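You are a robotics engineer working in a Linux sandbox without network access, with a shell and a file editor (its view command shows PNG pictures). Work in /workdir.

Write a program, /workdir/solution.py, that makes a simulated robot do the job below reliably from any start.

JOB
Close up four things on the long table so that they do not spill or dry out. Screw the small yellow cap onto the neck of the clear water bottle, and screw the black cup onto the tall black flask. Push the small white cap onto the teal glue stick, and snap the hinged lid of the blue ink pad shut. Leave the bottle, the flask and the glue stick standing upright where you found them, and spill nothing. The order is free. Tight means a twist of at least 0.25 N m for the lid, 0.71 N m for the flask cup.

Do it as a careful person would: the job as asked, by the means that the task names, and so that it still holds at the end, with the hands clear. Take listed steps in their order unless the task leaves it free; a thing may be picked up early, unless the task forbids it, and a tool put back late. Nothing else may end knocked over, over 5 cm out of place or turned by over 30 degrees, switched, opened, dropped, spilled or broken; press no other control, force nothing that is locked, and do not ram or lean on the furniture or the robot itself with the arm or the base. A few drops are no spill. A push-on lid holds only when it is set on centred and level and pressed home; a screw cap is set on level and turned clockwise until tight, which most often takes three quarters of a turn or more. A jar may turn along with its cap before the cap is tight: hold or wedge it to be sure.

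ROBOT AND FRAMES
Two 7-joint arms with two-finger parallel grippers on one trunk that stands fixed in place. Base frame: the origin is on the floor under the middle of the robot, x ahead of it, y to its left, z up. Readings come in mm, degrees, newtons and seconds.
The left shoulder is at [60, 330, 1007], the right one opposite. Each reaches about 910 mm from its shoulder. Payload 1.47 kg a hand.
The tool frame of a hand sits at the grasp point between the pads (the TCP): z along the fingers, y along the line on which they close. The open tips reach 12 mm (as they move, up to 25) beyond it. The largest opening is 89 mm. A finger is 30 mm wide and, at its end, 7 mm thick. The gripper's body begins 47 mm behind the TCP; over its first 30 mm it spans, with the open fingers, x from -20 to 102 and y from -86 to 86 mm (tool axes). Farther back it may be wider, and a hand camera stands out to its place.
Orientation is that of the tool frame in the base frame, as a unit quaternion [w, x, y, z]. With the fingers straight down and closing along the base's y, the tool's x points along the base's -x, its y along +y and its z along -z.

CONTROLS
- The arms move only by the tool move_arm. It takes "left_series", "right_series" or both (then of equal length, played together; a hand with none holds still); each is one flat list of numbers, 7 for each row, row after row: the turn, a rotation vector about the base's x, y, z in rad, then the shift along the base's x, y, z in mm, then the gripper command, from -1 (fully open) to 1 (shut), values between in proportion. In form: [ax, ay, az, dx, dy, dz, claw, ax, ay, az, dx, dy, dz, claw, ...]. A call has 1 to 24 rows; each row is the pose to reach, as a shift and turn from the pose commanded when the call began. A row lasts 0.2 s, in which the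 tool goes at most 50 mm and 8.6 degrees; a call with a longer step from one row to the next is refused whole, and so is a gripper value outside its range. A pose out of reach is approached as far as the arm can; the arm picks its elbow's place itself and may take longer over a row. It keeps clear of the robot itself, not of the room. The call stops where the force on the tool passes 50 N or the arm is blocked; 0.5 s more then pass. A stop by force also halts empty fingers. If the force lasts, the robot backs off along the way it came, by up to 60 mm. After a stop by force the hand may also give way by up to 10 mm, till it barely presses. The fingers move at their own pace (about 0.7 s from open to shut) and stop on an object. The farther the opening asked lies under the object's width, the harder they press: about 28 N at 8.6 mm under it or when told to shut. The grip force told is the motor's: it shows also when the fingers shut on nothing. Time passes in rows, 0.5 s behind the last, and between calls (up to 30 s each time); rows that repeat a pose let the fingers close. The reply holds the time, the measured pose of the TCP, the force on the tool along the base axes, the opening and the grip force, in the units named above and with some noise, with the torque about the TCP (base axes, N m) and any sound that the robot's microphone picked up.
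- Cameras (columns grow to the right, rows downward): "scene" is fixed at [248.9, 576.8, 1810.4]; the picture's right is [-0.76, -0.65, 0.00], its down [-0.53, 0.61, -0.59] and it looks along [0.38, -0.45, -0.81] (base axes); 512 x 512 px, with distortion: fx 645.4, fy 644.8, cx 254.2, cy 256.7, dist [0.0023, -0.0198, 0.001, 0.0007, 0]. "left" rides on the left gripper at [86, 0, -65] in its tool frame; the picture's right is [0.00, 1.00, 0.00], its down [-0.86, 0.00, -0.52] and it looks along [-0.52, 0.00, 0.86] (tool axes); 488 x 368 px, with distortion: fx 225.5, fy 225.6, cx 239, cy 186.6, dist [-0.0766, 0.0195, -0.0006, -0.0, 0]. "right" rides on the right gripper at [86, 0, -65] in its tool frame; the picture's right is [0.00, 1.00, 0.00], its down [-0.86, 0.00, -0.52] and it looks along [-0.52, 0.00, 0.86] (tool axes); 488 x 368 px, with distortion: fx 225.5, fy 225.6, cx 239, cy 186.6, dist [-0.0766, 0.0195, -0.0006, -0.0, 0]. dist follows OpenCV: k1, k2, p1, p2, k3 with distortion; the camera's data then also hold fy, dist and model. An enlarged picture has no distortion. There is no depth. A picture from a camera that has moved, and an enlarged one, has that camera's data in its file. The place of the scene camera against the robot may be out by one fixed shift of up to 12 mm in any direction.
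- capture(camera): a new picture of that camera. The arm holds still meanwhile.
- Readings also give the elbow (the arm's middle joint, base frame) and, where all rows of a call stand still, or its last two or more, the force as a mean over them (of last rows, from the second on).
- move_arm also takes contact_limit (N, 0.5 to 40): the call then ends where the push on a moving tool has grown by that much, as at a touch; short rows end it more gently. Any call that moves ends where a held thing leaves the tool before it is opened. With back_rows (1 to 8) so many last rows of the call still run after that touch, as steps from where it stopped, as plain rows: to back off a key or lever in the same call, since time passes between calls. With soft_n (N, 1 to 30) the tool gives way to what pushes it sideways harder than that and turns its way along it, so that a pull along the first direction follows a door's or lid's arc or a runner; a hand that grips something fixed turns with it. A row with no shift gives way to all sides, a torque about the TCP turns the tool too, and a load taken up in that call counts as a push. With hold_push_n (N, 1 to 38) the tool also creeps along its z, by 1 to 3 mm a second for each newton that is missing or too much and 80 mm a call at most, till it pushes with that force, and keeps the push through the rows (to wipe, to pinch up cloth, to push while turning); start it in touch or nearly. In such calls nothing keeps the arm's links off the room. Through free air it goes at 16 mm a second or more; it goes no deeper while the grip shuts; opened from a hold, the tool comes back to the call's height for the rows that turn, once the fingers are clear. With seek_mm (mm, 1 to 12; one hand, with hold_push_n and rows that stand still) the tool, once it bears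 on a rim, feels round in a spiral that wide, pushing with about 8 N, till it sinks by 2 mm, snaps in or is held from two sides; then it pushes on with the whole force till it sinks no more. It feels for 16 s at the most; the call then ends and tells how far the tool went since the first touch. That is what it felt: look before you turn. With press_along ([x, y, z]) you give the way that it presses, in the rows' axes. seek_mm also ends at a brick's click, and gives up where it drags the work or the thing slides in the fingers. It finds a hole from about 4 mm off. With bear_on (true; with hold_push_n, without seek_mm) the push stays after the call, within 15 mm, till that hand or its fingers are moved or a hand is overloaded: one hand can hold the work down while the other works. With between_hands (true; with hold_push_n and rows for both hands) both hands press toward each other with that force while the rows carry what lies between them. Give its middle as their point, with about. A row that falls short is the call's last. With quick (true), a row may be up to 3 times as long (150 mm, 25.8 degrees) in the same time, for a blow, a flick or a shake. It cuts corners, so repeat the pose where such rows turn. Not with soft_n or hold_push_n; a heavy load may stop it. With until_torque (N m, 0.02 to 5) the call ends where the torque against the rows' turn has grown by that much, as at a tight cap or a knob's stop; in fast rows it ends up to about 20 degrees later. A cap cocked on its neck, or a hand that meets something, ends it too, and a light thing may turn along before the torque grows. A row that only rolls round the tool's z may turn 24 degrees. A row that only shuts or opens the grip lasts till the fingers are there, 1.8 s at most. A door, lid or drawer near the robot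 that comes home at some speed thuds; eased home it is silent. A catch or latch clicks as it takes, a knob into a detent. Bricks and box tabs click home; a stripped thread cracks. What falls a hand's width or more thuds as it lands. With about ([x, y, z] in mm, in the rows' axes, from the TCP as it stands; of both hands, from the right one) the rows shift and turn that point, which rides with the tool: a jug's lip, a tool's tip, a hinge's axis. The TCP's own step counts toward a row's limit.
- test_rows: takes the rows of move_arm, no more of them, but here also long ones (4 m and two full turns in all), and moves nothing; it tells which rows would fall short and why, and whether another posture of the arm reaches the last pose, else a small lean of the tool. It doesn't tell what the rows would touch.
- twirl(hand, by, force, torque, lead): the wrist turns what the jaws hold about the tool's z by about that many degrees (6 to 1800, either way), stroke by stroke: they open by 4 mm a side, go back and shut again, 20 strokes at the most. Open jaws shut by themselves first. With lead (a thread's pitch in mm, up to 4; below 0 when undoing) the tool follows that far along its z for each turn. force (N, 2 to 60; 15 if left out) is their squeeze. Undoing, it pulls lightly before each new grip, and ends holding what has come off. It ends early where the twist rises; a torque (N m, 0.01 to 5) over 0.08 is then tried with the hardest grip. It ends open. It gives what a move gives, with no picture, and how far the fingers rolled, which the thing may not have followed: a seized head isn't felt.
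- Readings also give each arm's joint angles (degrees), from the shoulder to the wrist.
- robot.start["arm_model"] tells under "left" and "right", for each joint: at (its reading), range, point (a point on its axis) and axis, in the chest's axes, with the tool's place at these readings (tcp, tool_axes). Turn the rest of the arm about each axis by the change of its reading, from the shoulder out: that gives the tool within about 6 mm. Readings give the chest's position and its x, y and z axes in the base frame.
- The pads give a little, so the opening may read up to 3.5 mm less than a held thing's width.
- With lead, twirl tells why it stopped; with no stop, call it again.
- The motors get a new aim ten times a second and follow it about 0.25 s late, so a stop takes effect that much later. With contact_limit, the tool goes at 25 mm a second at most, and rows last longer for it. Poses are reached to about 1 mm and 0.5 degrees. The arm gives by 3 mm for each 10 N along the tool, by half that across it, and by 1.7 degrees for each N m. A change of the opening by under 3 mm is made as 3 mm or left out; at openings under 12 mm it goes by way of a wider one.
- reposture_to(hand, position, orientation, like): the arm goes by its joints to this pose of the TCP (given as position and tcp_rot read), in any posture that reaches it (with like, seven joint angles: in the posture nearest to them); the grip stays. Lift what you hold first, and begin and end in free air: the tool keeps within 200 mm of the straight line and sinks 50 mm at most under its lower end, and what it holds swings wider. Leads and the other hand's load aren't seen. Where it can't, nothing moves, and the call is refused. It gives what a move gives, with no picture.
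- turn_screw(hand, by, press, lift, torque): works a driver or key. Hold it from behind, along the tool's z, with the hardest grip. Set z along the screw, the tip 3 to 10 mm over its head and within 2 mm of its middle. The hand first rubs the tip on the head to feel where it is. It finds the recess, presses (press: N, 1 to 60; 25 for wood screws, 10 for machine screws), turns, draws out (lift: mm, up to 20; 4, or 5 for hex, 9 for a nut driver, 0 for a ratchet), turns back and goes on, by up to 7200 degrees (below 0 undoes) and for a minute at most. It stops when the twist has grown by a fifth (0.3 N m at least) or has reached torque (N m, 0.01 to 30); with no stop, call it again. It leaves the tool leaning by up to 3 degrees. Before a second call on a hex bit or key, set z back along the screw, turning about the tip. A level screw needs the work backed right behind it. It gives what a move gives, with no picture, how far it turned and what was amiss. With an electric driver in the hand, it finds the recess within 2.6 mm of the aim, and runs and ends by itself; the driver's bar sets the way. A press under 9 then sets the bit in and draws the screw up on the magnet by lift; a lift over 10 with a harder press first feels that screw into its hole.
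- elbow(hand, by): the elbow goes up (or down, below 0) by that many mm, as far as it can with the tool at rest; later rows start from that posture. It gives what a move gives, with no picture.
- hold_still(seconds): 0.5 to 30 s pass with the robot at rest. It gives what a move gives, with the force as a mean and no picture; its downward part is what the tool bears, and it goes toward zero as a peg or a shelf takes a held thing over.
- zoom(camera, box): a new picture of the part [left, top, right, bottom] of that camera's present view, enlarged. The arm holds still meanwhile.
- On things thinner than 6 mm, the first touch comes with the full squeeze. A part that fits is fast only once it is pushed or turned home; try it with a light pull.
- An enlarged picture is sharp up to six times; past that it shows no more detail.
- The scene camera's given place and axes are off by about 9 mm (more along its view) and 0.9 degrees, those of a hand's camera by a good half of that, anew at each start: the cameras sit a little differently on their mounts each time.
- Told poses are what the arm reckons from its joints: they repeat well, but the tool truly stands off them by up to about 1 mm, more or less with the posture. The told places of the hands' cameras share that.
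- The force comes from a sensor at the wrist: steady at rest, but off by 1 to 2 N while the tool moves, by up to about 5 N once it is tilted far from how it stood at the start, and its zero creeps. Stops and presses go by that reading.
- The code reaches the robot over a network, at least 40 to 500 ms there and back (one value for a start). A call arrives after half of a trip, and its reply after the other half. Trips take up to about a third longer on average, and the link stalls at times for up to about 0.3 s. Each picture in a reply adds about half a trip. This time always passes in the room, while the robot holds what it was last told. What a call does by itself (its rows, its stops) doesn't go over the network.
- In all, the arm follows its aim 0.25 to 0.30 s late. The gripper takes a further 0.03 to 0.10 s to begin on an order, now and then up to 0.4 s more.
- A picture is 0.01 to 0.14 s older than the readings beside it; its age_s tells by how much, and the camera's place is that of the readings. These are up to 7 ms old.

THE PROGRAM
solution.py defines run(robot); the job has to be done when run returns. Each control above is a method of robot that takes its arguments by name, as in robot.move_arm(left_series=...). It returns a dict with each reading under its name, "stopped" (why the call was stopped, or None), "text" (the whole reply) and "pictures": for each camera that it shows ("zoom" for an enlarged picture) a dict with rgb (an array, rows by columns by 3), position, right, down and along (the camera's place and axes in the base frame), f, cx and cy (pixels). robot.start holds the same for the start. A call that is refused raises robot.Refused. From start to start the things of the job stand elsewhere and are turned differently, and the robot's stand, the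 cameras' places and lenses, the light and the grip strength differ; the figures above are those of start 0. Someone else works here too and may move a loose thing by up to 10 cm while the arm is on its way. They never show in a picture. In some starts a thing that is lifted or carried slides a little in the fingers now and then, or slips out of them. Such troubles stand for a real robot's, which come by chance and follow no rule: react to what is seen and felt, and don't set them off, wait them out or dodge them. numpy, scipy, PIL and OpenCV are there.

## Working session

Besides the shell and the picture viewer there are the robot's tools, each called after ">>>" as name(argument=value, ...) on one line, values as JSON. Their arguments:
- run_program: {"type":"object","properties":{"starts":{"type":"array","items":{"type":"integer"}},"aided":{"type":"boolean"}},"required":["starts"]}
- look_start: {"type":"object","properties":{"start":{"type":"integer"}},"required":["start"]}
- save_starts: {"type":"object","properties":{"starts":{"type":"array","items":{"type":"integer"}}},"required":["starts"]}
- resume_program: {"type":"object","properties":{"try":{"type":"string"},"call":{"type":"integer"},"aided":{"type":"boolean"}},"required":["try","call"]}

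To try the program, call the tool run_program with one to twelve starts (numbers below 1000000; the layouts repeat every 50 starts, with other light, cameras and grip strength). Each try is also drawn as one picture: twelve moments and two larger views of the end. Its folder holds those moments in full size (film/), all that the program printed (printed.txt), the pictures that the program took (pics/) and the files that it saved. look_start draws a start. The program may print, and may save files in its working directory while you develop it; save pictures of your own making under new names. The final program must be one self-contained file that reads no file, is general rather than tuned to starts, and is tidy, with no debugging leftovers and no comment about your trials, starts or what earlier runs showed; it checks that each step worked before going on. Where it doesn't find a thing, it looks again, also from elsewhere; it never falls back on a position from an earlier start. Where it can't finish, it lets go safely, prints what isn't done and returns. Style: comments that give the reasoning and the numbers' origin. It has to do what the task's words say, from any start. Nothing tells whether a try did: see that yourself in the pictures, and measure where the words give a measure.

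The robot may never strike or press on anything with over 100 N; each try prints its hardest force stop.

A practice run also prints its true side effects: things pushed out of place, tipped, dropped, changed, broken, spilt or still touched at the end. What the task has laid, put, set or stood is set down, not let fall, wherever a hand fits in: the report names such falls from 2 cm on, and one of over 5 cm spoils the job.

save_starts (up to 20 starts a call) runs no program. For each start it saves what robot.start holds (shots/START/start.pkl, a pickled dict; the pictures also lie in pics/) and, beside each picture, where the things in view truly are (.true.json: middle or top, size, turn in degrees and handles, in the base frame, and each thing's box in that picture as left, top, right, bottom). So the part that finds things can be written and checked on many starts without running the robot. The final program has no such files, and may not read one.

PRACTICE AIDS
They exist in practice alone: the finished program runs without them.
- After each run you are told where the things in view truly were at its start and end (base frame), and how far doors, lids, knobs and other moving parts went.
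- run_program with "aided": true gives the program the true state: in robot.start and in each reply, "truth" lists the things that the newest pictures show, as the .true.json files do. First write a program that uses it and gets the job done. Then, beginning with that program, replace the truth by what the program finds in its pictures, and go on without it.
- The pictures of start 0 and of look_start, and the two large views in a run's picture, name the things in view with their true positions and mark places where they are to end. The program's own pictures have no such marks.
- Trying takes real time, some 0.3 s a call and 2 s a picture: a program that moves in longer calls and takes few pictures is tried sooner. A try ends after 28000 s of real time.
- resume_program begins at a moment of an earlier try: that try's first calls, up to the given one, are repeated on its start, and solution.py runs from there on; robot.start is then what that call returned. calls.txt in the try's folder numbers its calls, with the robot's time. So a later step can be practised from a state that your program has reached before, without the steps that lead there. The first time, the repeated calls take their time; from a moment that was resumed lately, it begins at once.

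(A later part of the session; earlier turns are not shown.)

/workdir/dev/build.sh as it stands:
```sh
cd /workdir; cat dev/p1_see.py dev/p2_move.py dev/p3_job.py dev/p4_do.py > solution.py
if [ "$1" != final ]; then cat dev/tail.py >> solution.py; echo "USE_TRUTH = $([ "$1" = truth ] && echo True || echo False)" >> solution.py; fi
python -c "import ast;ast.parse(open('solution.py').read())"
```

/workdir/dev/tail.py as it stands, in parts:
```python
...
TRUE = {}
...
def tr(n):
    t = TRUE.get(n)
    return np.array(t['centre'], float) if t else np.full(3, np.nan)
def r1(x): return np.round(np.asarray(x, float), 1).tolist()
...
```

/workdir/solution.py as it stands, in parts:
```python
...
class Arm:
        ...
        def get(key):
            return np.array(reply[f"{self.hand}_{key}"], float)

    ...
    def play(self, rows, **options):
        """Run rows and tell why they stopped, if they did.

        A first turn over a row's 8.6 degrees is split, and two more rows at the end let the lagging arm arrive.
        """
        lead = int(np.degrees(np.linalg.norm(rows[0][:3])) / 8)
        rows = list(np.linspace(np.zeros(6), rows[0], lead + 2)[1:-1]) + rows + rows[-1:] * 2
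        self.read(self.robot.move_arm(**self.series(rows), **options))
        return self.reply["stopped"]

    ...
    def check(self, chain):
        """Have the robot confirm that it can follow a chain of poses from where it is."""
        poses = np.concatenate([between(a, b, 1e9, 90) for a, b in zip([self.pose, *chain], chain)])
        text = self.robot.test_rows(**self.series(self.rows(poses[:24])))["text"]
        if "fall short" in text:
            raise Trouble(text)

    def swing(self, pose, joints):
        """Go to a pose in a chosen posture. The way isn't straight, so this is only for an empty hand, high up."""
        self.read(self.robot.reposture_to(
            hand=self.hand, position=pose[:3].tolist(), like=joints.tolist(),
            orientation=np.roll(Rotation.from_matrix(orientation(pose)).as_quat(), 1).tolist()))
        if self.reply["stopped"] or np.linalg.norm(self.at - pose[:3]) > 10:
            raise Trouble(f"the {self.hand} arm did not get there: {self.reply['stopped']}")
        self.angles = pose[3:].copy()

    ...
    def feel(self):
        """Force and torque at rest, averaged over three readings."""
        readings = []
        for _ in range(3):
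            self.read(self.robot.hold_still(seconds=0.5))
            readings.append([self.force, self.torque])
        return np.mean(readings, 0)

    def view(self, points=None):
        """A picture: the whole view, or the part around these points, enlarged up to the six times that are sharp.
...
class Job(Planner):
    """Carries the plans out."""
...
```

View /workdir/dev/ends.png

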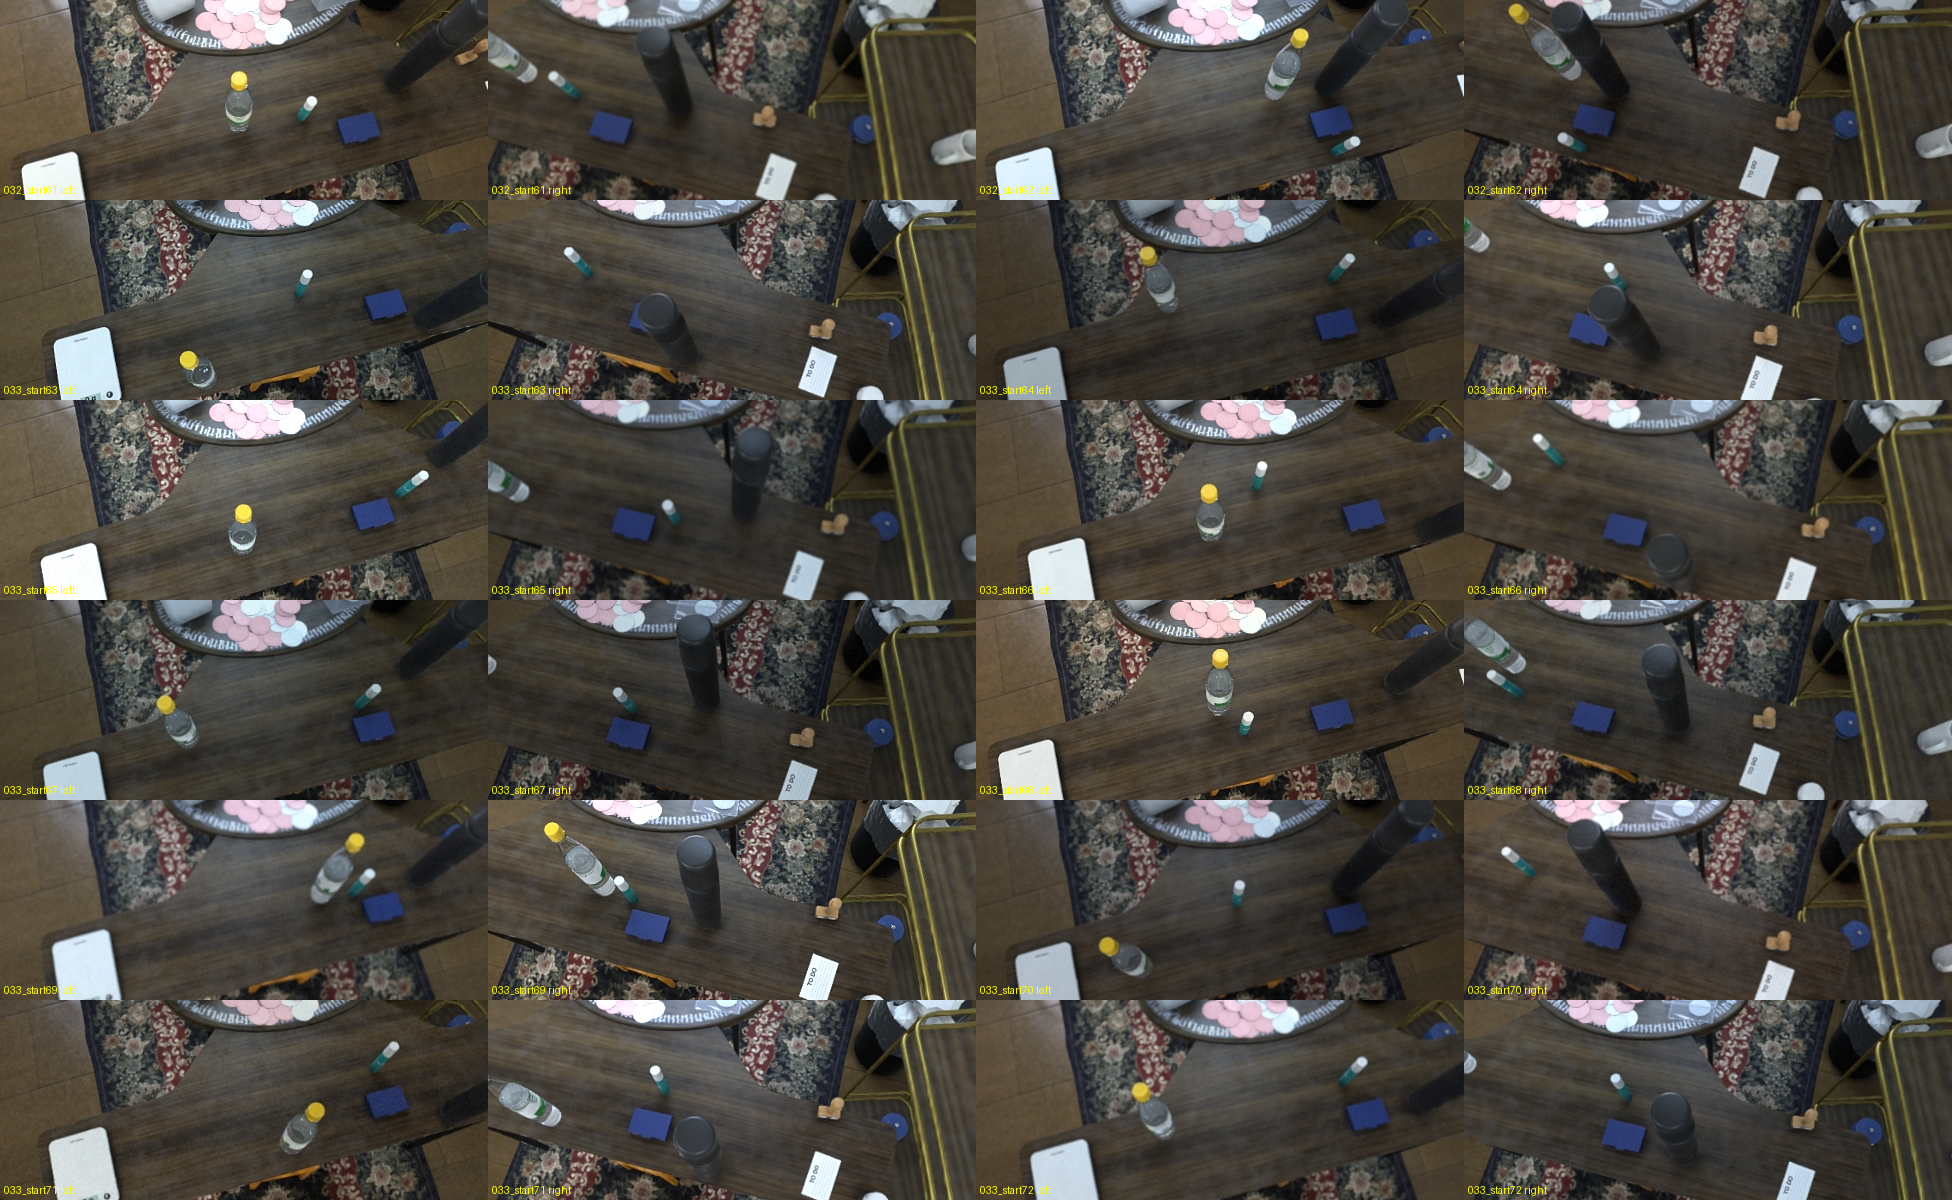

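>>> run_program(starts=[73,74,75,76,77,78,79,80,81,82,83,84])

```text
start 73: the program ran to its end; ended at 574 s after 326 calls; force stops 0; side effects: none; picture: runs/034_start73/film.png
truly, at the start (base frame, mm): water bottle middle [680.0, 160.0, 826.0], turned 162.0 degrees; vacuum flask middle [801.0, -87.0, 846.0], turned 142.0 degrees; glue stick middle [709.0, -118.0, 764.0], turned 89.0 degrees; ink pad lid middle [667.0, -110.0, 764.0], turned to 100.0 degrees (shut 0.0, open 174.0)
truly, at the end (base frame, mm): water bottle middle [681.0, 161.0, 826.0], turned 162.0 degrees; vacuum flask middle [800.0, -89.0, 846.0], turned 143.0 degrees; glue stick middle [709.0, -118.0, 764.0], turned 89.0 degrees; ink pad lid middle [620.0, -111.0, 734.0], turned to -0.0 degrees (shut 0.0, open 174.0); lid middle [681.0, 161.0, 930.0], turned -88.0 degrees
truly, parts that move: ink pad lid turns from 0 (shut) to 174 (open) degrees: 100 at the start, -0 to 100 on the way, -0 at the end; kitchen scale tare button slides from 0 (shut) to 2 (open) mm: -0 at the start, -0 to -0 on the way, -0 at the end; dial turns from 0 (shut) to 355 (open) degrees: 0 at the start, 0 to 0 on the way, 0 at the end
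The yellow cap is on the water bottle, tight with 0.39 N m.
The lid of the ink pad is shut.
The white cap is pressed home on the glue stick.
The black cup is on the flask, tight with 0.97 N m.
All four are closed and in their places.

start 74: the program ran to its end; ended at 379 s after 202 calls; force stops 0; side effects: none; picture: runs/034_start74/film.png
truly, at the start (base frame, mm): water bottle middle [545.0, 204.0, 826.0], turned 104.0 degrees; vacuum flask middle [476.0, -222.0, 846.0], turned 9.0 degrees; glue stick middle [339.0, 225.0, 764.0], turned -31.0 degrees; ink pad lid middle [417.0, -110.0, 764.0], turned to 100.0 degrees (shut 0.0, open 174.0); ink pad middle [370.0, -110.0, 725.0], turned -90.0 degrees
truly, at the end (base frame, mm): water bottle middle [545.0, 204.0, 826.0], turned 105.0 degrees; vacuum flask middle [476.0, -221.0, 846.0], turned 8.0 degrees; glue stick middle [339.0, 224.0, 764.0], turned -30.0 degrees; ink pad lid middle [371.0, -109.0, 734.0], turned to -0.0 degrees (shut 0.0, open 174.0); flask cup middle [476.0, -221.0, 952.0], turned 0.0 degrees; lid middle [545.0, 204.0, 930.0], turned -74.0 degrees
truly, parts that move: ink pad lid turns from 0 (shut) to 174 (open) degrees: 100 at the start, -0 to 100 on the way, -0 at the end; purple lid three-dot clip turns from 90 (shut) to 0 (open) degrees: 12 at the start, 12 to 12 on the way, 12 at the end; dial turns from 0 (shut) to 355 (open) degrees: 0 at the start, 0 to 0 on the way, 0 at the end
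The white cap is pressed home on the glue stick.
The lid of the ink pad is shut.
The yellow cap is on the water bottle, tight with 0.39 N m.
The black cup is on the flask, tight with 0.98 N m.
All four are closed and in their places.

start 75: the program ran to its end; ended at 619 s after 294 calls; force stops 0; side effects: none; picture: runs/034_start75/film.png
truly, at the start (base frame, mm): water bottle middle [576.0, 282.0, 826.0], turned 46.0 degrees; vacuum flask middle [745.0, -290.0, 846.0], turned 23.0 degrees; glue stick middle [531.0, -38.0, 764.0], turned -153.0 degrees; ink pad lid middle [667.0, -60.0, 764.0], turned to 100.0 degrees (shut 0.0, open 174.0); glue stick cap middle [580.0, 160.0, 734.0], turned -90.0 degrees
truly, at the end (base frame, mm): water bottle middle [576.0, 282.0, 826.0], turned 46.0 degrees; vacuum flask middle [744.0, -290.0, 846.0], turned 19.0 degrees; glue stick middle [531.0, -38.0, 764.0], turned -153.0 degrees; ink pad lid middle [621.0, -60.0, 734.0], turned to -0.0 degrees (shut 0.0, open 174.0); lid middle [576.0, 282.0, 930.0], turned -87.0 degrees; flask cup middle [744.0, -290.0, 952.0], turned -76.0 degrees
truly, parts that move: ink pad lid turns from 0 (shut) to 174 (open) degrees: 100 at the start, -0 to 100 on the way, -0 at the end; kitchen scale tare button slides from 0 (shut) to 2 (open) mm: -0 at the start, -0 to -0 on the way, -0 at the end; dial turns from 0 (shut) to 355 (open) degrees: 0 at the start, 0 to 0 on the way, 0 at the end
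The white cap is pressed home on the glue stick.
The lid of the ink pad is shut.
The yellow cap is on the water bottle, tight with 0.39 N m.
The black cup is on the flask, tight with 1.11 N m.
All four are closed and in their places.

start 76: the program ran to its end; ended at 664 s after 382 calls; force stops 0; side effects: none; picture: runs/034_start76/film.png
truly, at the start (base frame, mm): water bottle middle [660.0, 359.0, 826.0], turned -93.0 degrees; vacuum flask middle [557.0, -287.0, 846.0], turned 34.0 degrees; glue stick middle [568.0, 181.0, 764.0], turned -82.0 degrees; ink pad lid middle [567.0, -60.0, 764.0], turned to 100.0 degrees (shut 0.0, open 174.0); glue stick cap middle [480.0, 160.0, 734.0], turned -90.0 degrees
truly, at the end (base frame, mm): water bottle middle [660.0, 357.0, 826.0], turned -94.0 degrees; vacuum flask middle [557.0, -290.0, 846.0], turned 30.0 degrees; glue stick middle [568.0, 182.0, 764.0], turned -82.0 degrees; ink pad lid middle [520.0, -61.0, 734.0], turned to -0.0 degrees (shut 0.0, open 174.0); flask cup middle [557.0, -290.0, 952.0], turned -73.0 degrees; lid middle [660.0, 357.0, 930.0], turned -89.0 degrees
truly, parts that move: ink pad lid turns from 0 (shut) to 174 (open) degrees: 100 at the start, -0 to 100 on the way, -0 at the end; kitchen scale tare button slides from 0 (shut) to 2 (open) mm: -0 at the start, -0 to -0 on the way, -0 at the end; dial turns from 0 (shut) to 355 (open) degrees: 0 at the start, 0 to 0 on the way, 0 at the end
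The lid of the ink pad is shut.
The white cap is pressed home on the glue stick.
Trouble: the water bottle no longer hangs free
The yellow cap is on the water bottle, tight with 0.39 N m.
The black cup is on the flask, tight with 0.95 N m.
Trouble: the flask no longer hangs free
Trouble: the flask no longer hangs free
All four are closed and in their places.

start 77: the program ran to its end; ended at 815 s after 370 calls; force stops 0; side effects: none; picture: runs/034_start77/film.png
truly, at the start (base frame, mm): water bottle middle [675.0, 561.0, 826.0], turned -154.0 degrees; vacuum flask middle [710.0, -286.0, 846.0], turned 174.0 degrees; glue stick middle [649.0, 280.0, 764.0], turned -139.0 degrees; ink pad lid middle [667.0, -10.0, 764.0], turned to 100.0 degrees (shut 0.0, open 174.0)
truly, at the end (base frame, mm): water bottle middle [671.0, 560.0, 826.0], turned -155.0 degrees; vacuum flask middle [711.0, -286.0, 846.0], turned 178.0 degrees; glue stick middle [649.0, 280.0, 764.0], turned -139.0 degrees; ink pad lid middle [621.0, -11.0, 734.0], turned to -0.0 degrees (shut 0.0, open 174.0); flask cup middle [711.0, -286.0, 952.0], turned -108.0 degrees; lid middle [671.0, 560.0, 930.0], turned -104.0 degrees
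truly, parts that move: ink pad lid turns from 0 (shut) to 174 (open) degrees: 100 at the start, -0 to 100 on the way, -0 at the end; kitchen scale tare button slides from 0 (shut) to 2 (open) mm: -0 at the start, -0 to -0 on the way, -0 at the end; dial turns from 0 (shut) to 355 (open) degrees: 0 at the start, 0 to 0 on the way, 0 at the end
The white cap is pressed home on the glue stick.
The lid of the ink pad is shut.
The yellow cap is on the water bottle, tight with 0.39 N m.
The black cup is on the flask, tight with 0.97 N m.
All four are closed and in their places.

start 78: the program ran to its end; ended at 2595 s after 1319 calls; force stops 0; side effects: water tipped; flask tipped; water/cap on the floor; spilled 214 ml or g; water was pushed out of place; flask was pushed out of place; picture: runs/034_start78/film.png
truly, at the start (base frame, mm): water bottle middle [796.0, 245.0, 826.0], turned 119.0 degrees; vacuum flask middle [701.0, -384.0, 846.0], turned 39.0 degrees; glue stick middle [687.0, 90.0, 764.0], turned -32.0 degrees; ink pad lid middle [667.0, -10.0, 764.0], turned to 100.0 degrees (shut 0.0, open 174.0)
truly, at the end (base frame, mm): vacuum flask middle [308.0, 81.0, 42.0], turned 33.0 degrees; glue stick middle [687.0, 90.0, 764.0], turned -32.0 degrees; ink pad lid middle [621.0, -11.0, 734.0], turned to -0.0 degrees (shut 0.0, open 174.0)
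truly, parts that move: ink pad lid turns from 0 (shut) to 174 (open) degrees: 100 at the start, -0 to 100 on the way, -0 at the end; kitchen scale tare button slides from 0 (shut) to 2 (open) mm: -0 at the start, -0 to -0 on the way, -0 at the end; dial turns from 0 (shut) to 355 (open) degrees: 0 at the start, 0 to 0 on the way, 0 at the end
The lid of the ink pad is shut.
Trouble: stopped in row 7 (left hand): the held thing left the tool; the commanded pose is now the measured one
Trouble: the white cap is lying, otherwise than it seemed
The white cap is pressed home on the glue stick.
Trouble: the water bottle no longer hangs free
Trouble: stopped in row 10 (left hand): the held thing left the tool; the commanded pose is now the measured one
Trouble: the fingers shut to 26 mm on the yellow cap, not 32
Trouble: the yellow cap is not on the water bottle
The black cup is on the flask, tight with 0.83 N m.
Trouble: the flask no longer hangs free
Trouble: the flask no longer hangs free
Trouble: the yellow cap is upturned, otherwise than it seemed
Trouble: the fingers shut to 0 mm on the flask, not 72
Trouble: the flask is not where it was
Trouble: the fingers shut to 0 mm on the flask, not 72
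Trouble: the flask is not where it was
Trouble: the flask is not where it was
Trouble: the fingers shut to 0 mm on the flask, not 72
Trouble: the flask is not where it was
Trouble: the flask is not where it was
Trouble: the flask is not where it was
Trouble: the fingers shut to 0 mm on the flask, not 72
Trouble: the flask is not where it was
Trouble: the flask is not where it was
Trouble: the flask is not where it was
Trouble: the flask is not where it was
Trouble: the flask is not where it was
Trouble: the flask is not where it was
Trouble: the flask is not where it was
Trouble: the flask is not where it was
Trouble: the yellow cap is lying, otherwise than it seemed
Trouble: the yellow cap is lying, otherwise than it seemed
Trouble: the water bottle did not meet the table
Trouble: the fingers shut to 0 mm on the water bottle, not 28
Trouble: the water bottle is not where it was
Trouble: the fingers shut to 0 mm on the water bottle, not 28
Trouble: the fingers shut to 0 mm on the water bottle, not 28
Not done: the water bottle is not closed; the flask is not back in its place; the water bottle is not back in its place.

start 79: the program ran to its end; ended at 620 s after 338 calls; force stops 0; side effects: none; picture: runs/034_start79/film.png
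truly, at the start (base frame, mm): water bottle middle [700.0, 178.0, 826.0], turned 16.0 degrees; vacuum flask middle [769.0, -401.0, 846.0], turned -24.0 degrees; glue stick middle [652.0, 94.0, 764.0], turned -68.0 degrees; ink pad lid middle [667.0, -10.0, 764.0], turned to 100.0 degrees (shut 0.0, open 174.0)
truly, at the end (base frame, mm): water bottle middle [699.0, 179.0, 826.0], turned 18.0 degrees; vacuum flask middle [769.0, -401.0, 846.0], turned -28.0 degrees; glue stick middle [653.0, 95.0, 764.0], turned -69.0 degrees; ink pad lid middle [621.0, -11.0, 734.0], turned to -0.0 degrees (shut 0.0, open 174.0); flask cup middle [769.0, -401.0, 952.0], turned -62.0 degrees; lid middle [699.0, 179.0, 930.0], turned -97.0 degrees
truly, parts that move: ink pad lid turns from 0 (shut) to 174 (open) degrees: 100 at the start, -0 to 100 on the way, -0 at the end; kitchen scale tare button slides from 0 (shut) to 2 (open) mm: -0 at the start, -0 to -0 on the way, -0 at the end; dial turns from 0 (shut) to 355 (open) degrees: 0 at the start, 0 to 0 on the way, 0 at the end
The lid of the ink pad is shut.
The white cap is pressed home on the glue stick.
The yellow cap is on the water bottle, tight with 0.43 N m.
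The black cup is on the flask, tight with 0.93 N m.
All four are closed and in their places.

start 80: the program ran to its end; ended at 857 s after 491 calls; force stops 0; side effects: none; picture: runs/034_start80/film.png
truly, at the start (base frame, mm): water bottle middle [586.0, -6.0, 826.0], turned -86.0 degrees; vacuum flask middle [728.0, -391.0, 846.0], turned 31.0 degrees; glue stick middle [690.0, -186.0, 764.0], turned -46.0 degrees; ink pad lid middle [667.0, -110.0, 764.0], turned to 100.0 degrees (shut 0.0, open 174.0)
truly, at the end (base frame, mm): water bottle middle [586.0, -6.0, 826.0], turned -87.0 degrees; vacuum flask middle [729.0, -391.0, 846.0], turned 16.0 degrees; glue stick middle [691.0, -185.0, 764.0], turned -46.0 degrees; ink pad lid middle [622.0, -109.0, 734.0], turned to -0.0 degrees (shut 0.0, open 174.0); flask cup middle [729.0, -391.0, 952.0], turned -72.0 degrees
truly, parts that move: ink pad lid turns from 0 (shut) to 174 (open) degrees: 100 at the start, -0 to 100 on the way, -0 at the end; kitchen scale tare button slides from 0 (shut) to 2 (open) mm: -0 at the start, -0 to -0 on the way, -0 at the end; dial turns from 0 (shut) to 355 (open) degrees: 0 at the start, 0 to 0 on the way, 0 at the end
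The lid of the ink pad is shut.
The white cap is pressed home on the glue stick.
Trouble: stopped in row 5 (left hand): the held thing left the tool; the commanded pose is now the measured one
The yellow cap is on the water bottle, tight with 0.42 N m.
Trouble: the flask no longer hangs free
The black cup is on the flask, tight with 0.99 N m.
All four are closed and in their places.

start 81: the program ran to its end; ended at 537 s after 320 calls; force stops 0; side effects: none; picture: runs/034_start81/film.png
truly, at the start (base frame, mm): water bottle middle [731.0, 210.0, 826.0], turned -151.0 degrees; vacuum flask middle [751.0, -88.0, 846.0], turned -123.0 degrees; glue stick middle [585.0, 311.0, 764.0], turned 126.0 degrees; ink pad lid middle [667.0, -60.0, 764.0], turned to 100.0 degrees (shut 0.0, open 174.0)
truly, at the end (base frame, mm): water bottle middle [730.0, 210.0, 826.0], turned -151.0 degrees; vacuum flask middle [751.0, -89.0, 846.0], turned -131.0 degrees; glue stick middle [585.0, 312.0, 764.0], turned 126.0 degrees; ink pad lid middle [619.0, -61.0, 734.0], turned to -0.0 degrees (shut 0.0, open 174.0)
truly, parts that move: ink pad lid turns from 0 (shut) to 174 (open) degrees: 100 at the start, -0 to 100 on the way, -0 at the end; kitchen scale tare button slides from 0 (shut) to 2 (open) mm: -0 at the start, -0 to -0 on the way, -0 at the end; dial turns from 0 (shut) to 355 (open) degrees: 0 at the start, 0 to 0 on the way, 0 at the end
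The white cap is pressed home on the glue stick.
The lid of the ink pad is shut.
The yellow cap is on the water bottle, tight with 0.43 N m.
The black cup is on the flask, tight with 1.00 N m.
All four are closed and in their places.

start 82: the program ran to its end; ended at 665 s after 374 calls; force stops 0; side effects: none; picture: runs/034_start82/film.png
truly, at the start (base frame, mm): water bottle middle [709.0, 69.0, 826.0], turned 170.0 degrees; vacuum flask middle [756.0, -299.0, 846.0], turned 50.0 degrees; glue stick middle [699.0, -82.0, 764.0], turned 85.0 degrees; ink pad lid middle [667.0, -60.0, 764.0], turned to 100.0 degrees (shut 0.0, open 174.0)
truly, at the end (base frame, mm): water bottle middle [708.0, 69.0, 826.0], turned 172.0 degrees; vacuum flask middle [757.0, -302.0, 846.0], turned 43.0 degrees; glue stick middle [700.0, -82.0, 764.0], turned 85.0 degrees; ink pad lid middle [620.0, -60.0, 734.0], turned to -0.0 degrees (shut 0.0, open 174.0); flask cup middle [757.0, -302.0, 952.0], turned -68.0 degrees
truly, parts that move: ink pad lid turns from 0 (shut) to 174 (open) degrees: 100 at the start, -0 to 100 on the way, -0 at the end; kitchen scale tare button slides from 0 (shut) to 2 (open) mm: -0 at the start, -0 to -0 on the way, -0 at the end; dial turns from 0 (shut) to 355 (open) degrees: 0 at the start, 0 to 0 on the way, 0 at the end
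The lid of the ink pad is shut.
The white cap is pressed home on the glue stick.
Trouble: the water bottle no longer hangs free
Trouble: the water bottle no longer hangs free
The yellow cap is on the water bottle, tight with 0.38 N m.
The black cup is on the flask, tight with 0.89 N m.
All four are closed and in their places.

start 83: the program ran to its end; ended at 742 s after 402 calls; force stops 0; side effects: none; picture: runs/034_start83/film.png
truly, at the start (base frame, mm): water bottle middle [536.0, 568.0, 826.0], turned -27.0 degrees; vacuum flask middle [761.0, -360.0, 846.0], turned 93.0 degrees; glue stick middle [760.0, 333.0, 764.0], turned -110.0 degrees; ink pad lid middle [667.0, -60.0, 764.0], turned to 100.0 degrees (shut 0.0, open 174.0)
truly, at the end (base frame, mm): water bottle middle [536.0, 567.0, 826.0], turned -25.0 degrees; vacuum flask middle [760.0, -361.0, 846.0], turned 88.0 degrees; glue stick middle [760.0, 333.0, 764.0], turned -110.0 degrees; ink pad lid middle [620.0, -59.0, 734.0], turned to -0.0 degrees (shut 0.0, open 174.0); lid middle [536.0, 567.0, 930.0], turned -92.0 degrees; flask cup middle [760.0, -361.0, 952.0], turned -67.0 degrees
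truly, parts that move: ink pad lid turns from 0 (shut) to 174 (open) degrees: 100 at the start, -0 to 100 on the way, -0 at the end; kitchen scale tare button slides from 0 (shut) to 2 (open) mm: -0 at the start, -0 to -0 on the way, -0 at the end; dial turns from 0 (shut) to 355 (open) degrees: 0 at the start, 0 to 0 on the way, 0 at the end; purple lid three-dot clip turns from 90 (shut) to 0 (open) degrees: 12 at the start, 12 to 12 on the way, 12 at the end
The lid of the ink pad is shut.
The white cap is pressed home on the glue stick.
Trouble: the water bottle no longer hangs free
The yellow cap is on the water bottle, tight with 0.43 N m.
The black cup is on the flask, tight with 0.97 N m.
All four are closed and in their places.

start 84: the program ran to its end; ended at 742 s after 394 calls; force stops 0; side effects: none; picture: runs/034_start84/film.png
truly, at the start (base frame, mm): water bottle middle [791.0, 82.0, 826.0], turned 97.0 degrees; vacuum flask middle [705.0, -450.0, 846.0], turned 49.0 degrees; glue stick middle [516.0, -51.0, 764.0], turned -125.0 degrees; ink pad lid middle [667.0, -60.0, 764.0], turned to 100.0 degrees (shut 0.0, open 174.0)
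truly, at the end (base frame, mm): water bottle middle [790.0, 80.0, 826.0], turned 96.0 degrees; vacuum flask middle [704.0, -452.0, 846.0], turned 42.0 degrees; glue stick middle [516.0, -51.0, 764.0], turned -125.0 degrees; ink pad lid middle [620.0, -59.0, 734.0], turned to -0.0 degrees (shut 0.0, open 174.0); flask cup middle [704.0, -452.0, 952.0], turned -79.0 degrees
truly, parts that move: ink pad lid turns from 0 (shut) to 174 (open) degrees: 100 at the start, -0 to 100 on the way, -0 at the end; kitchen scale tare button slides from 0 (shut) to 2 (open) mm: -0 at the start, -0 to -0 on the way, -0 at the end; dial turns from 0 (shut) to 355 (open) degrees: 0 at the start, 0 to 0 on the way, 0 at the end
The white cap is pressed home on the glue stick.
The lid of the ink pad is shut.
Trouble: the water bottle no longer hangs free
Trouble: right hand would fall short: row 1, 2 (row 1: the arm would meet the robot's body; short by 115.0 mm and 0.0 degrees; another posture of the arm reaches the last pose)
Trouble: stopped in row 11 (left hand): the held thing left the tool; the commanded pose is now the measured one
The yellow cap is on the water bottle, tight with 0.42 N m.
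The black cup is on the flask, tight with 0.94 N m.
All four are closed and in their places.
```

View /workdir/runs/034_start78/film.png

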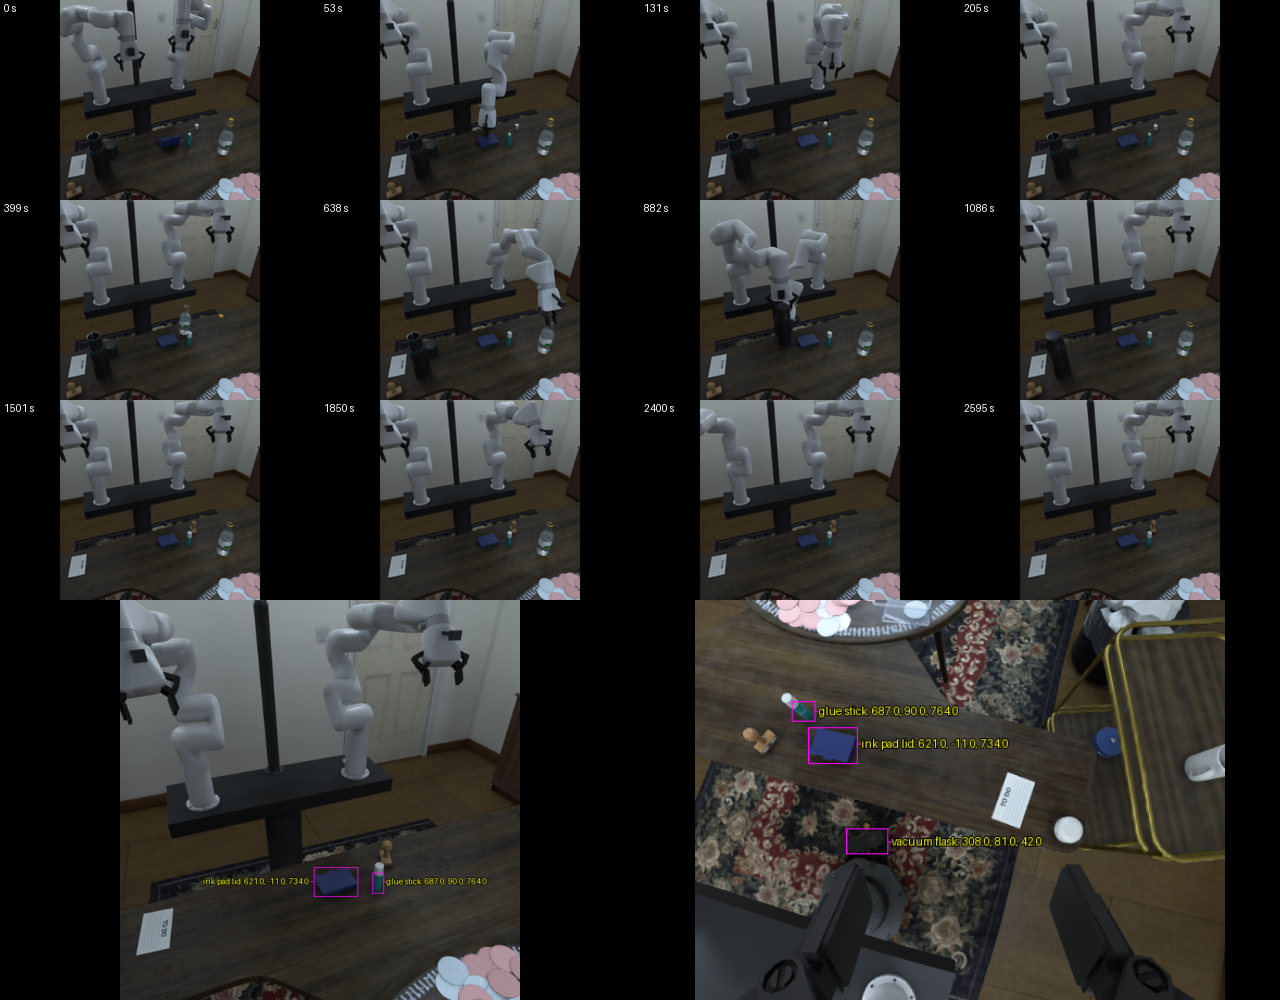

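```bash
cd /workdir; cp solution.py dev/sol_034.py; awk '{print $1,$2,$4}' runs/034_start78/calls.txt | awk '{if($3!=p){if(p!="")printf "%s@%s:%s*%d  ", s,t,p,n; s=$1;t=$2;n=0} p=$3;n++} END{print ""}' | sed 's/move_arm/m/g;s/reposture_to/R/g;s/capture/c/g;s/test_rows/T/g;s/hold_still/h/g;s/zoom/z/g' | cut -c1-4500; head -3 runs/034_start78/calls.txt
```

```text
1@3.3:m*1  2@3.4:c*1  3@9.5:m*1  4@9.6:c*1  5@13.9:m*2  7@17.4:R*1  8@18.6:m*2  10@21.8:R*1  11@22.0:c*2  13@29.5:R*1  14@31.4:m*1  15@31.5:T*1  16@33.8:m*1  17@34.0:z*1  18@35.9:m*17  35@64.6:z*1  36@66.8:m*3  39@72.6:R*1  40@72.7:c*2  42@75.9:R*1  43@77.6:m*1  44@77.7:T*1  45@80.4:m*1  46@80.6:z*1  47@82.4:m*3  50@87.4:T*1  51@89.2:m*7  58@101.6:R*1  59@101.8:c*2  61@105.9:m*1  62@106.0:c*1  63@109.0:m*2  65@112.0:c*1  66@115.0:m*1  67@119.8:R*1  68@122.3:m*1  69@122.4:T*1  70@125.1:m*1  71@125.3:z*1  72@128.2:m*3  75@134.1:R*1  76@134.2:c*2  78@137.8:R*1  79@139.5:m*1  80@139.7:T*1  81@142.3:m*1  82@142.5:z*1  83@145.0:m*11  94@169.3:R*1  95@169.4:c*2  97@173.4:R*1  98@175.1:m*1  99@175.2:T*1  100@177.9:m*1  101@178.0:z*1  102@180.6:m*10  112@205.1:R*1  113@205.3:c*2  115@209.6:R*1  116@212.1:m*1  117@212.2:T*1  118@214.9:m*1  119@215.1:z*1  120@217.5:m*4  124@223.5:T*1  125@225.4:m*5  130@232.3:z*2  132@236.0:m*10  142@251.4:z*2  144@254.7:m*3  147@260.8:R*1  148@260.9:c*2  150@265.9:R*1  151@267.6:m*1  152@267.7:T*1  153@269.4:m*1  154@269.5:z*1  155@271.2:m*13  168@295.6:R*1  169@295.8:c*2  171@300.6:R*1  172@302.2:m*1  173@302.4:T*1  174@304.1:m*1  175@304.2:z*1  176@305.9:m*20  196@341.2:R*1  197@341.3:c*2  199@345.6:R*1  200@346.9:m*1  201@347.0:T*1  202@349.7:m*1  203@349.8:z*1  204@351.9:m*3  207@359.1:R*1  208@360.8:m*1  209@361.0:T*1  210@363.7:m*1  211@363.8:z*1  212@366.2:m*3  215@371.3:T*1  216@373.2:m*7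  223@388.4:R*1  224@389.9:m*4  228@399.1:R*1  229@399.2:c*2  231@403.8:m*1  232@403.9:c*1  233@406.9:m*2  235@410.0:c*1  236@412.9:m*1  237@418.8:R*1  238@420.0:m*1  239@420.2:T*1  240@422.9:m*1  241@423.1:z*1  242@425.2:m*3  245@432.0:R*1  246@433.7:m*1  247@433.9:T*1  248@436.5:m*1  249@436.7:z*1  250@439.6:m*3  253@444.5:T*1  254@446.4:m*5  259@456.3:z*2  261@459.6:m*9  270@479.3:h*3  273@483.2:m*5  278@494.5:R*1  279@496.2:m*4  283@506.1:R*1  284@506.3:c*2  286@511.6:R*1  287@512.9:m*1  288@513.0:T*1  289@515.7:m*1  290@515.9:z*1  291@518.0:m*4  295@526.6:R*1  296@528.3:m*1  297@528.4:T*1  298@529.9:m*1  299@530.0:z*1  300@532.3:m*3  303@537.4:R*1  304@538.9:m*4  308@548.8:R*1  309@549.0:c*2  311@553.2:m*1  312@553.3:c*1  313@556.3:m*2  315@560.1:c*1  316@563.1:m*2  318@566.9:c*1  319@568.8:m*2  321@570.9:c*1  322@572.8:m*1  323@605.7:R*1  324@608.1:m*1  325@608.3:T*1  326@610.0:m*1  327@610.1:z*1  328@611.8:m*22  350@650.1:R*1  351@650.3:c*2  353@654.5:m*1  354@654.7:c*1  355@657.6:m*2  357@660.7:c*1  358@663.6:m*2  360@668.0:c*1  361@669.9:m*2  363@672.0:c*1  364@673.9:m*1  365@701.3:R*1  366@702.8:m*1  367@702.9:T*1  368@704.6:m*1  369@704.8:z*1  370@706.6:m*22  392@745.9:R*1  393@746.0:c*2  395@750.3:m*1  396@750.4:c*1  397@753.4:m*2  399@756.4:c*1  400@759.3:m*1  401@765.6:R*1  402@766.9:m*1  403@767.0:T*1  404@769.7:m*1  405@769.8:z*1  406@771.8:m*3  409@779.3:R*1  410@781.4:m*1  411@781.5:T*1  412@784.0:m*1  413@784.2:z*1  414@786.0:m*5  419@793.5:T*1  420@795.4:m*5  425@804.1:z*2  427@807.7:m*8  435@828.2:h*3  438@832.2:m*12  450@869.1:h*3  453@872.8:m*19  472@903.5:R*1  473@905.0:m*4  477@914.7:R*1  478@914.8:c*2  480@919.2:m*1  481@919.4:c*1  482@922.3:m*2  484@925.4:c*1  485@928.3:m*1  486@960.6:R*1  487@961.9:m*1  488@962.1:T*1  489@963.6:m*1  490@963.7:z*1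  491@965.5:m*11  502@984.8:R*1  503@984.9:c*2  505@988.9:m*1  506@989.1:c*1  507@992.0:m*2  509@995.1:c*1  510@998.0:m*1  511@1030.7:R*1  512@1032.0:m*1  513@1032.1:T*1  514@1033.6:m*1  515@1033.8:z*1  516@1035.5:m*21  537@1072.8:R*1  538@1072.9:c*2  540@1076.6:m*1  541@1076.7:c*1  542@1079.7:m*2  544@1082.7:c*1  545@1085.7:m*2  547@1088.8:c*1  548@1090.7:m*2  550@1092.7:c*1  551@1094.7:m*1  552@1127.3:R*1  553@1129.4:m*1  554@1129.5:T*1  555@1131.0:m*1  556@1131.2:z*1  557@1132.9:m*11  568@1151.8:R*1  569@1151.9:c*2  571@1155.7:m*1  572@1155.8:c*1  573@1158.8:m*2  575@1161.8:c*1  576@1164.8:m*2  578@1168.0:c*1  579@1170.0:m*2  581@1172.0:c*1  582@1173.9:m*1  583@1205.9:R*1  584@1207.2:m*1  585@1207.4:T*1  586@1208.9:m*1  587@1209.0:z*1  588@1210.9:m*16  604@1239.8:R*1  605@1240.0:c*2  607@1244.0:m*1  608@1244.2:c*1  609@1247.2:m*2  611@1250.2:c*1  612@1253.2:m*1  613@1286.0:R*1  614@1287.7:m*1  615@1287.8:T*1  616@1290.5:m*1  617@1290.6:z*1  618@1293.7:m*3  621@1300.9:R*1  622@1301.0:c*2  624@1305.1:m*1  625@1305.2:c*1  626@1308.2:m*2  628@1311.2:c*1  629@1314.2:m*1  630@1347.0:R*1  631@1348.5:m*1  632@1348.7:T*1  633@1351.4:m*1  634@1351.5:z*1  635@1354.4:m*14  649@1395.3:R*1  650@1395.5:c*2  652@1399.8:m*1  653@1399.9:c*1  654@14
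1 3.3 s move_arm
2 3.4 s capture
3 9.5 s move_arm
```

```bash
cd /workdir && cat dev/mont.py | head -20; ls runs/034_start78/pics/*.png | xargs -n1 basename | sort -n | tr '\n' ' ' | sed 's/.png//g' | cut -c1-2500
```

```text
import sys
from PIL import Image, ImageDraw
import numpy as np
out=sys.argv[1]; cols=int(sys.argv[2]); gain=float(sys.argv[3]); fs=sys.argv[4:]
ims=[Image.open(f).convert('RGB') for f in fs]
W=max(i.width for i in ims);H=max(i.height for i in ims)
im=Image.new('RGB',(W*cols,H*((len(ims)+cols-1)//cols)))
for k,i in enumerate(ims):
    a=(np.asarray(i)/255.)**gain
    i=Image.fromarray((a*255).astype('uint8')); ImageDraw.Draw(i).text((3,3),fs[k].split('/')[-1],fill='yellow')
    im.paste(i,(W*(k%cols),H*(k//cols)))
im.save(out)
000_left 000_right 000_scene 002_left 005_right 014_left 015_right 021_zoom 045_zoom 051_left 052_right 058_zoom 075_left 076_right 078_left 082_right 090_zoom 096_left 097_right 103_zoom 119_left 120_right 126_zoom 140_left 141_right 147_zoom 160_zoom 161_zoom 173_zoom 174_zoom 180_left 181_right 186_zoom 203_left 204_right 210_zoom 234_left 235_right 240_zoom 249_zoom 269_left 270_right 272_left 275_right 282_zoom 290_zoom 301_zoom 302_zoom 328_left 329_right 334_zoom 344_zoom 354_left 356_right 358_left 361_right 364_left 367_right 374_zoom 399_left 400_right 402_left 405_right 408_left 412_right 418_zoom 443_left 444_right 447_left 450_right 456_zoom 464_zoom 477_zoom 478_zoom 532_left 533_right 535_left 538_right 545_zoom 559_left 560_right 562_left 565_right 572_zoom 595_left 596_right 598_left 601_right 605_left 608_right 614_zoom 628_left 629_right 631_left 634_right 637_left 640_right 647_zoom 665_left 666_right 668_left 671_right 678_zoom 683_left 684_right 686_left 689_right 695_zoom 712_left 713_right 715_left 718_right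 721_left 724_right 731_zoom 740_left 741_right 743_left 746_right 749_left 752_right 758_zoom 759_zoom 764_left 765_right 767_left 770_right 774_left 777_right 783_zoom 784_zoom 793_left 794_right 796_left 799_right 802_left 805_right 811_zoom 812_zoom 817_left 818_right 821_left 824_right 827_left 830_right 836_zoom 837_zoom 842_left 843_right 845_left 848_right 851_left 854_right 860_zoom 861_zoom 872_left 873_right 875_left 878_right 881_left 884_right 890_zoom 891_zoom 896_left 897_right 899_left 902_right 905_left 908_right 914_zoom 915_zoom 920_left 921_right 923_left 927_right 930_left 933_right 939_zoom 940_zoom 945_left 946_right 948_left 951_right 954_left 957_right 963_zoom 974_left 975_right 977_left 980_right 984_left 987_right 993_zoom 994_zoom 999_left 1000_right 1002_left 1005_right 1008_left 1011_right 1017_zoom 1018_zoom 1023_left 1024_right 1026_left 1029_right 1032_left 1035_right 1041_zoom 1042_zoom 1048_left 1049_right 1051_left 1054_right 1057_left 1060_right 1066_zoom 1067_zoom 1072_left 1073_right 1075_left 1078_right 1081_left 1084_right 1090_zoom 1091_zoom 1096_left 1097_right 1099_left 1102_right 1106_left 1109_right 1115_zoom 1116_zoom 1121_left 1122_right 1124_left 1127_right 1130_left 1133_right 1139_zoom 1140_zoom 1145_left 1146_right 1148_left 1151_right 1154_left 1157_right 1163_zoom 1164_zoom 1170_left 1171_right 1173_left 1176_right 1179_left 1182_right 1188_zoom 1193_left 1194_right 1196_left
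```

```bash
cd /workdir && P=runs/034_start78/pics; python dev/mont.py dev/m.png 4 0.8 $P/249_zoom.png $P/269_left.png $P/290_zoom.png $P/301_zoom.png $P/302_zoom.png $P/328_left.png $P/334_zoom.png $P/344_zoom.png $P/354_left.png $P/356_right.png $P/358_left.png $P/364_left.png
```

```text
(no output)
```

View /workdir/dev/m.png

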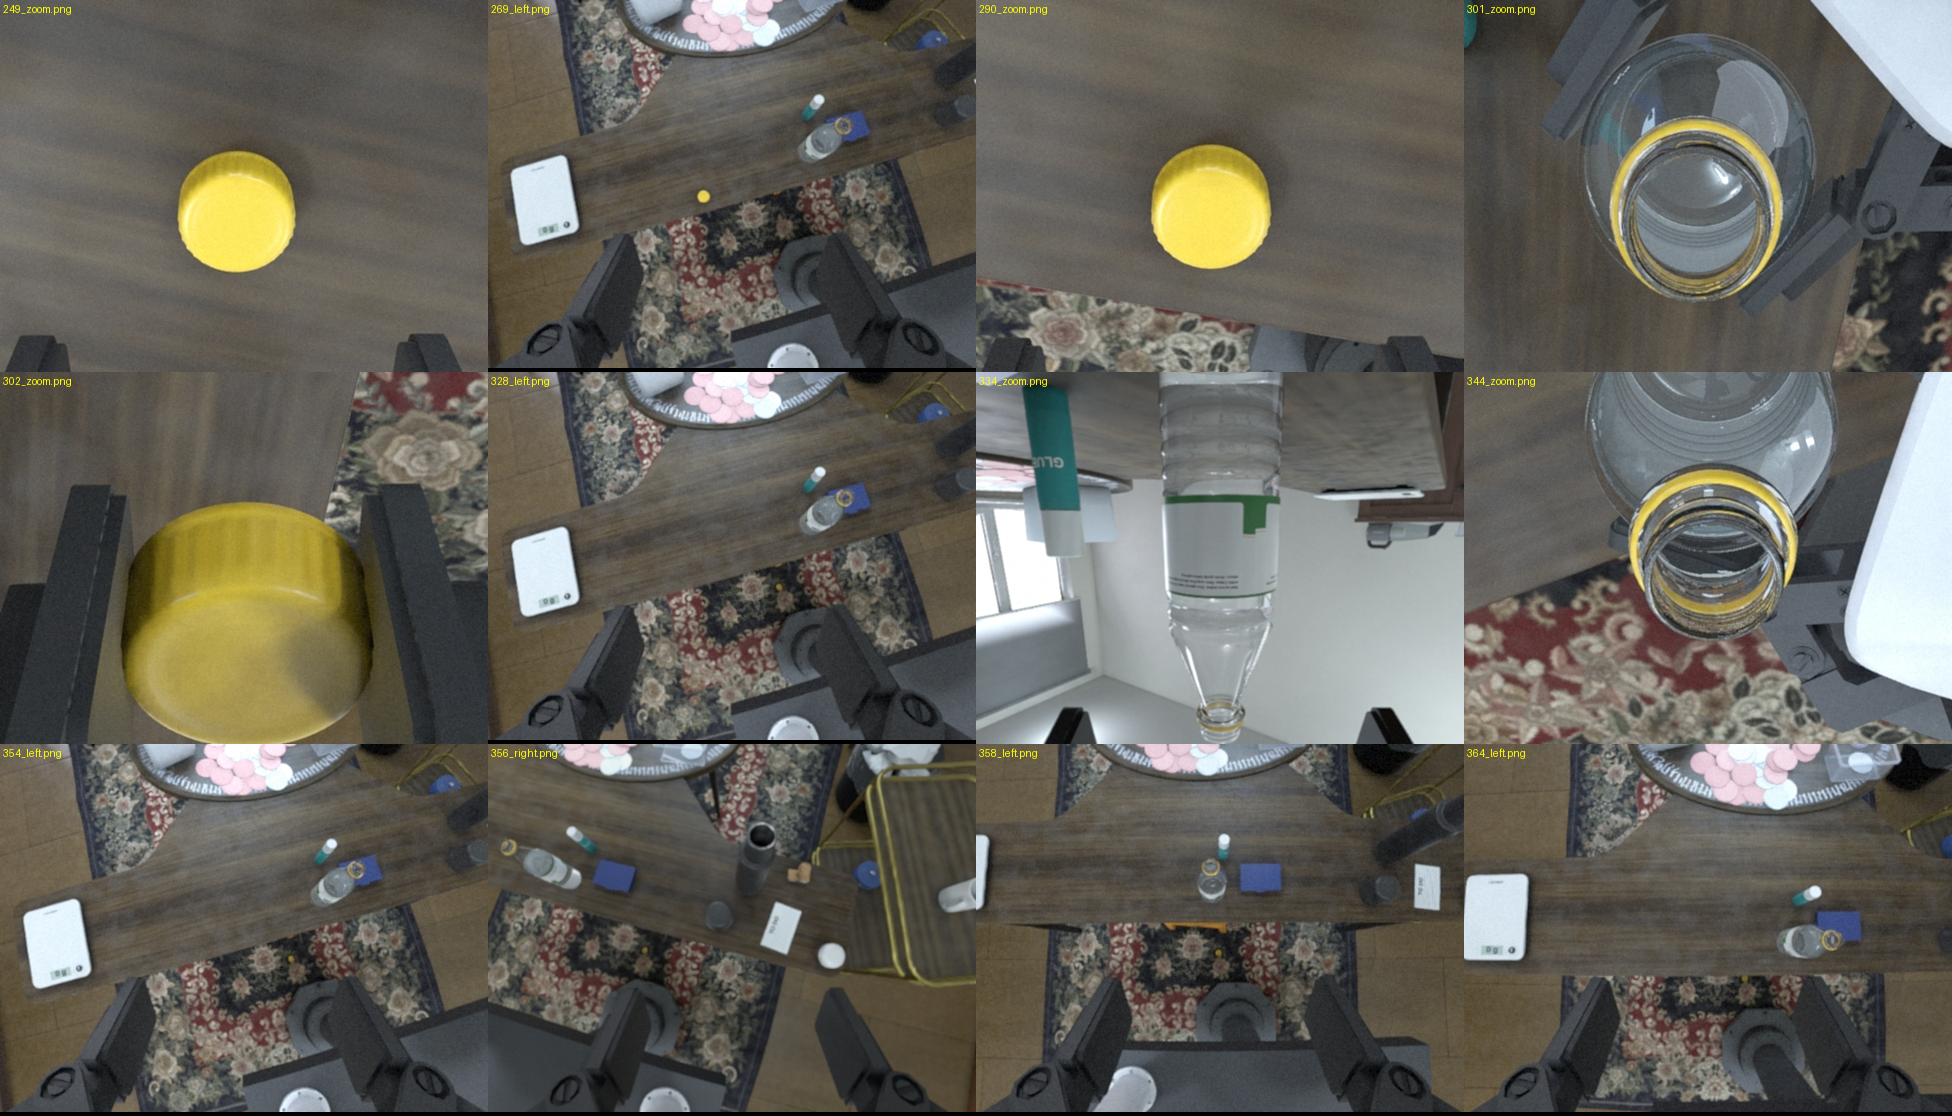

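```bash
cd /workdir && cat > dev/x_peek.py <<'E'
import numpy as np
def show(r, tag):
    print(tag, 't', r.get('time'), 'stopped', r.get('stopped'), 'heard', r.get('heard'))
    for h in ('left', 'right'):
        print('  ', h, r.get(h+'_position'), 'F', r.get(h+'_wrist_force'), 'T', r.get(h+'_wrist_torque'), 'gap', r.get(h+'_finger_gap'), r.get(h+'_finger_force'))
    for t in r.get('truth') or []:
        if t['name'] in ('lid', 'water bottle'): print('  ', t['name'], t['centre'], t.get('tilt'))
def run(robot):
    show(robot.start, 'start')
    r = robot.capture(camera='left'); show(r, 'cap')
    r = robot.capture(camera='scene'); show(r, 'cap')
    print(' ' * 3000)
E
bash dev/build.sh log; cat >> solution.py <<'E'
class Enough(BaseException): pass
_fi = Job.feel_in
def feel_in(self, arm, pose, cap, foot):
    if cap.name != 'yellow': return _fi(self, arm, pose, cap, foot)
    play = arm.play
    def p(rows, **o):
        s = play(rows, **o); print(f"   #{self.robot.n} at{r1(arm.at)} F{r1(arm.force)} T{arm.torque.round(2).tolist()} gap {arm.gap} {s} {arm.reply.get('heard')}"); return s
    arm.play = p
    print('feel_in', r1(pose), 'foot', r1(foot), 'true bottle', r1(tr('bottle')))
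    return _fi(self, arm, pose, cap, foot)
Job.feel_in = feel_in
_ti = Job.tighten
def tighten(self, arm, vessel, axis):
    try: return _ti(self, arm, vessel, axis)
    finally:
        arm.view(); print('true', TRUE.get('yellow')); raise Enough
Job.tighten = tighten
_run2 = run
def run(robot):
    try: _run2(robot)
    except Enough: print(' ' * 3000)
E
```

```text
(no output)
```

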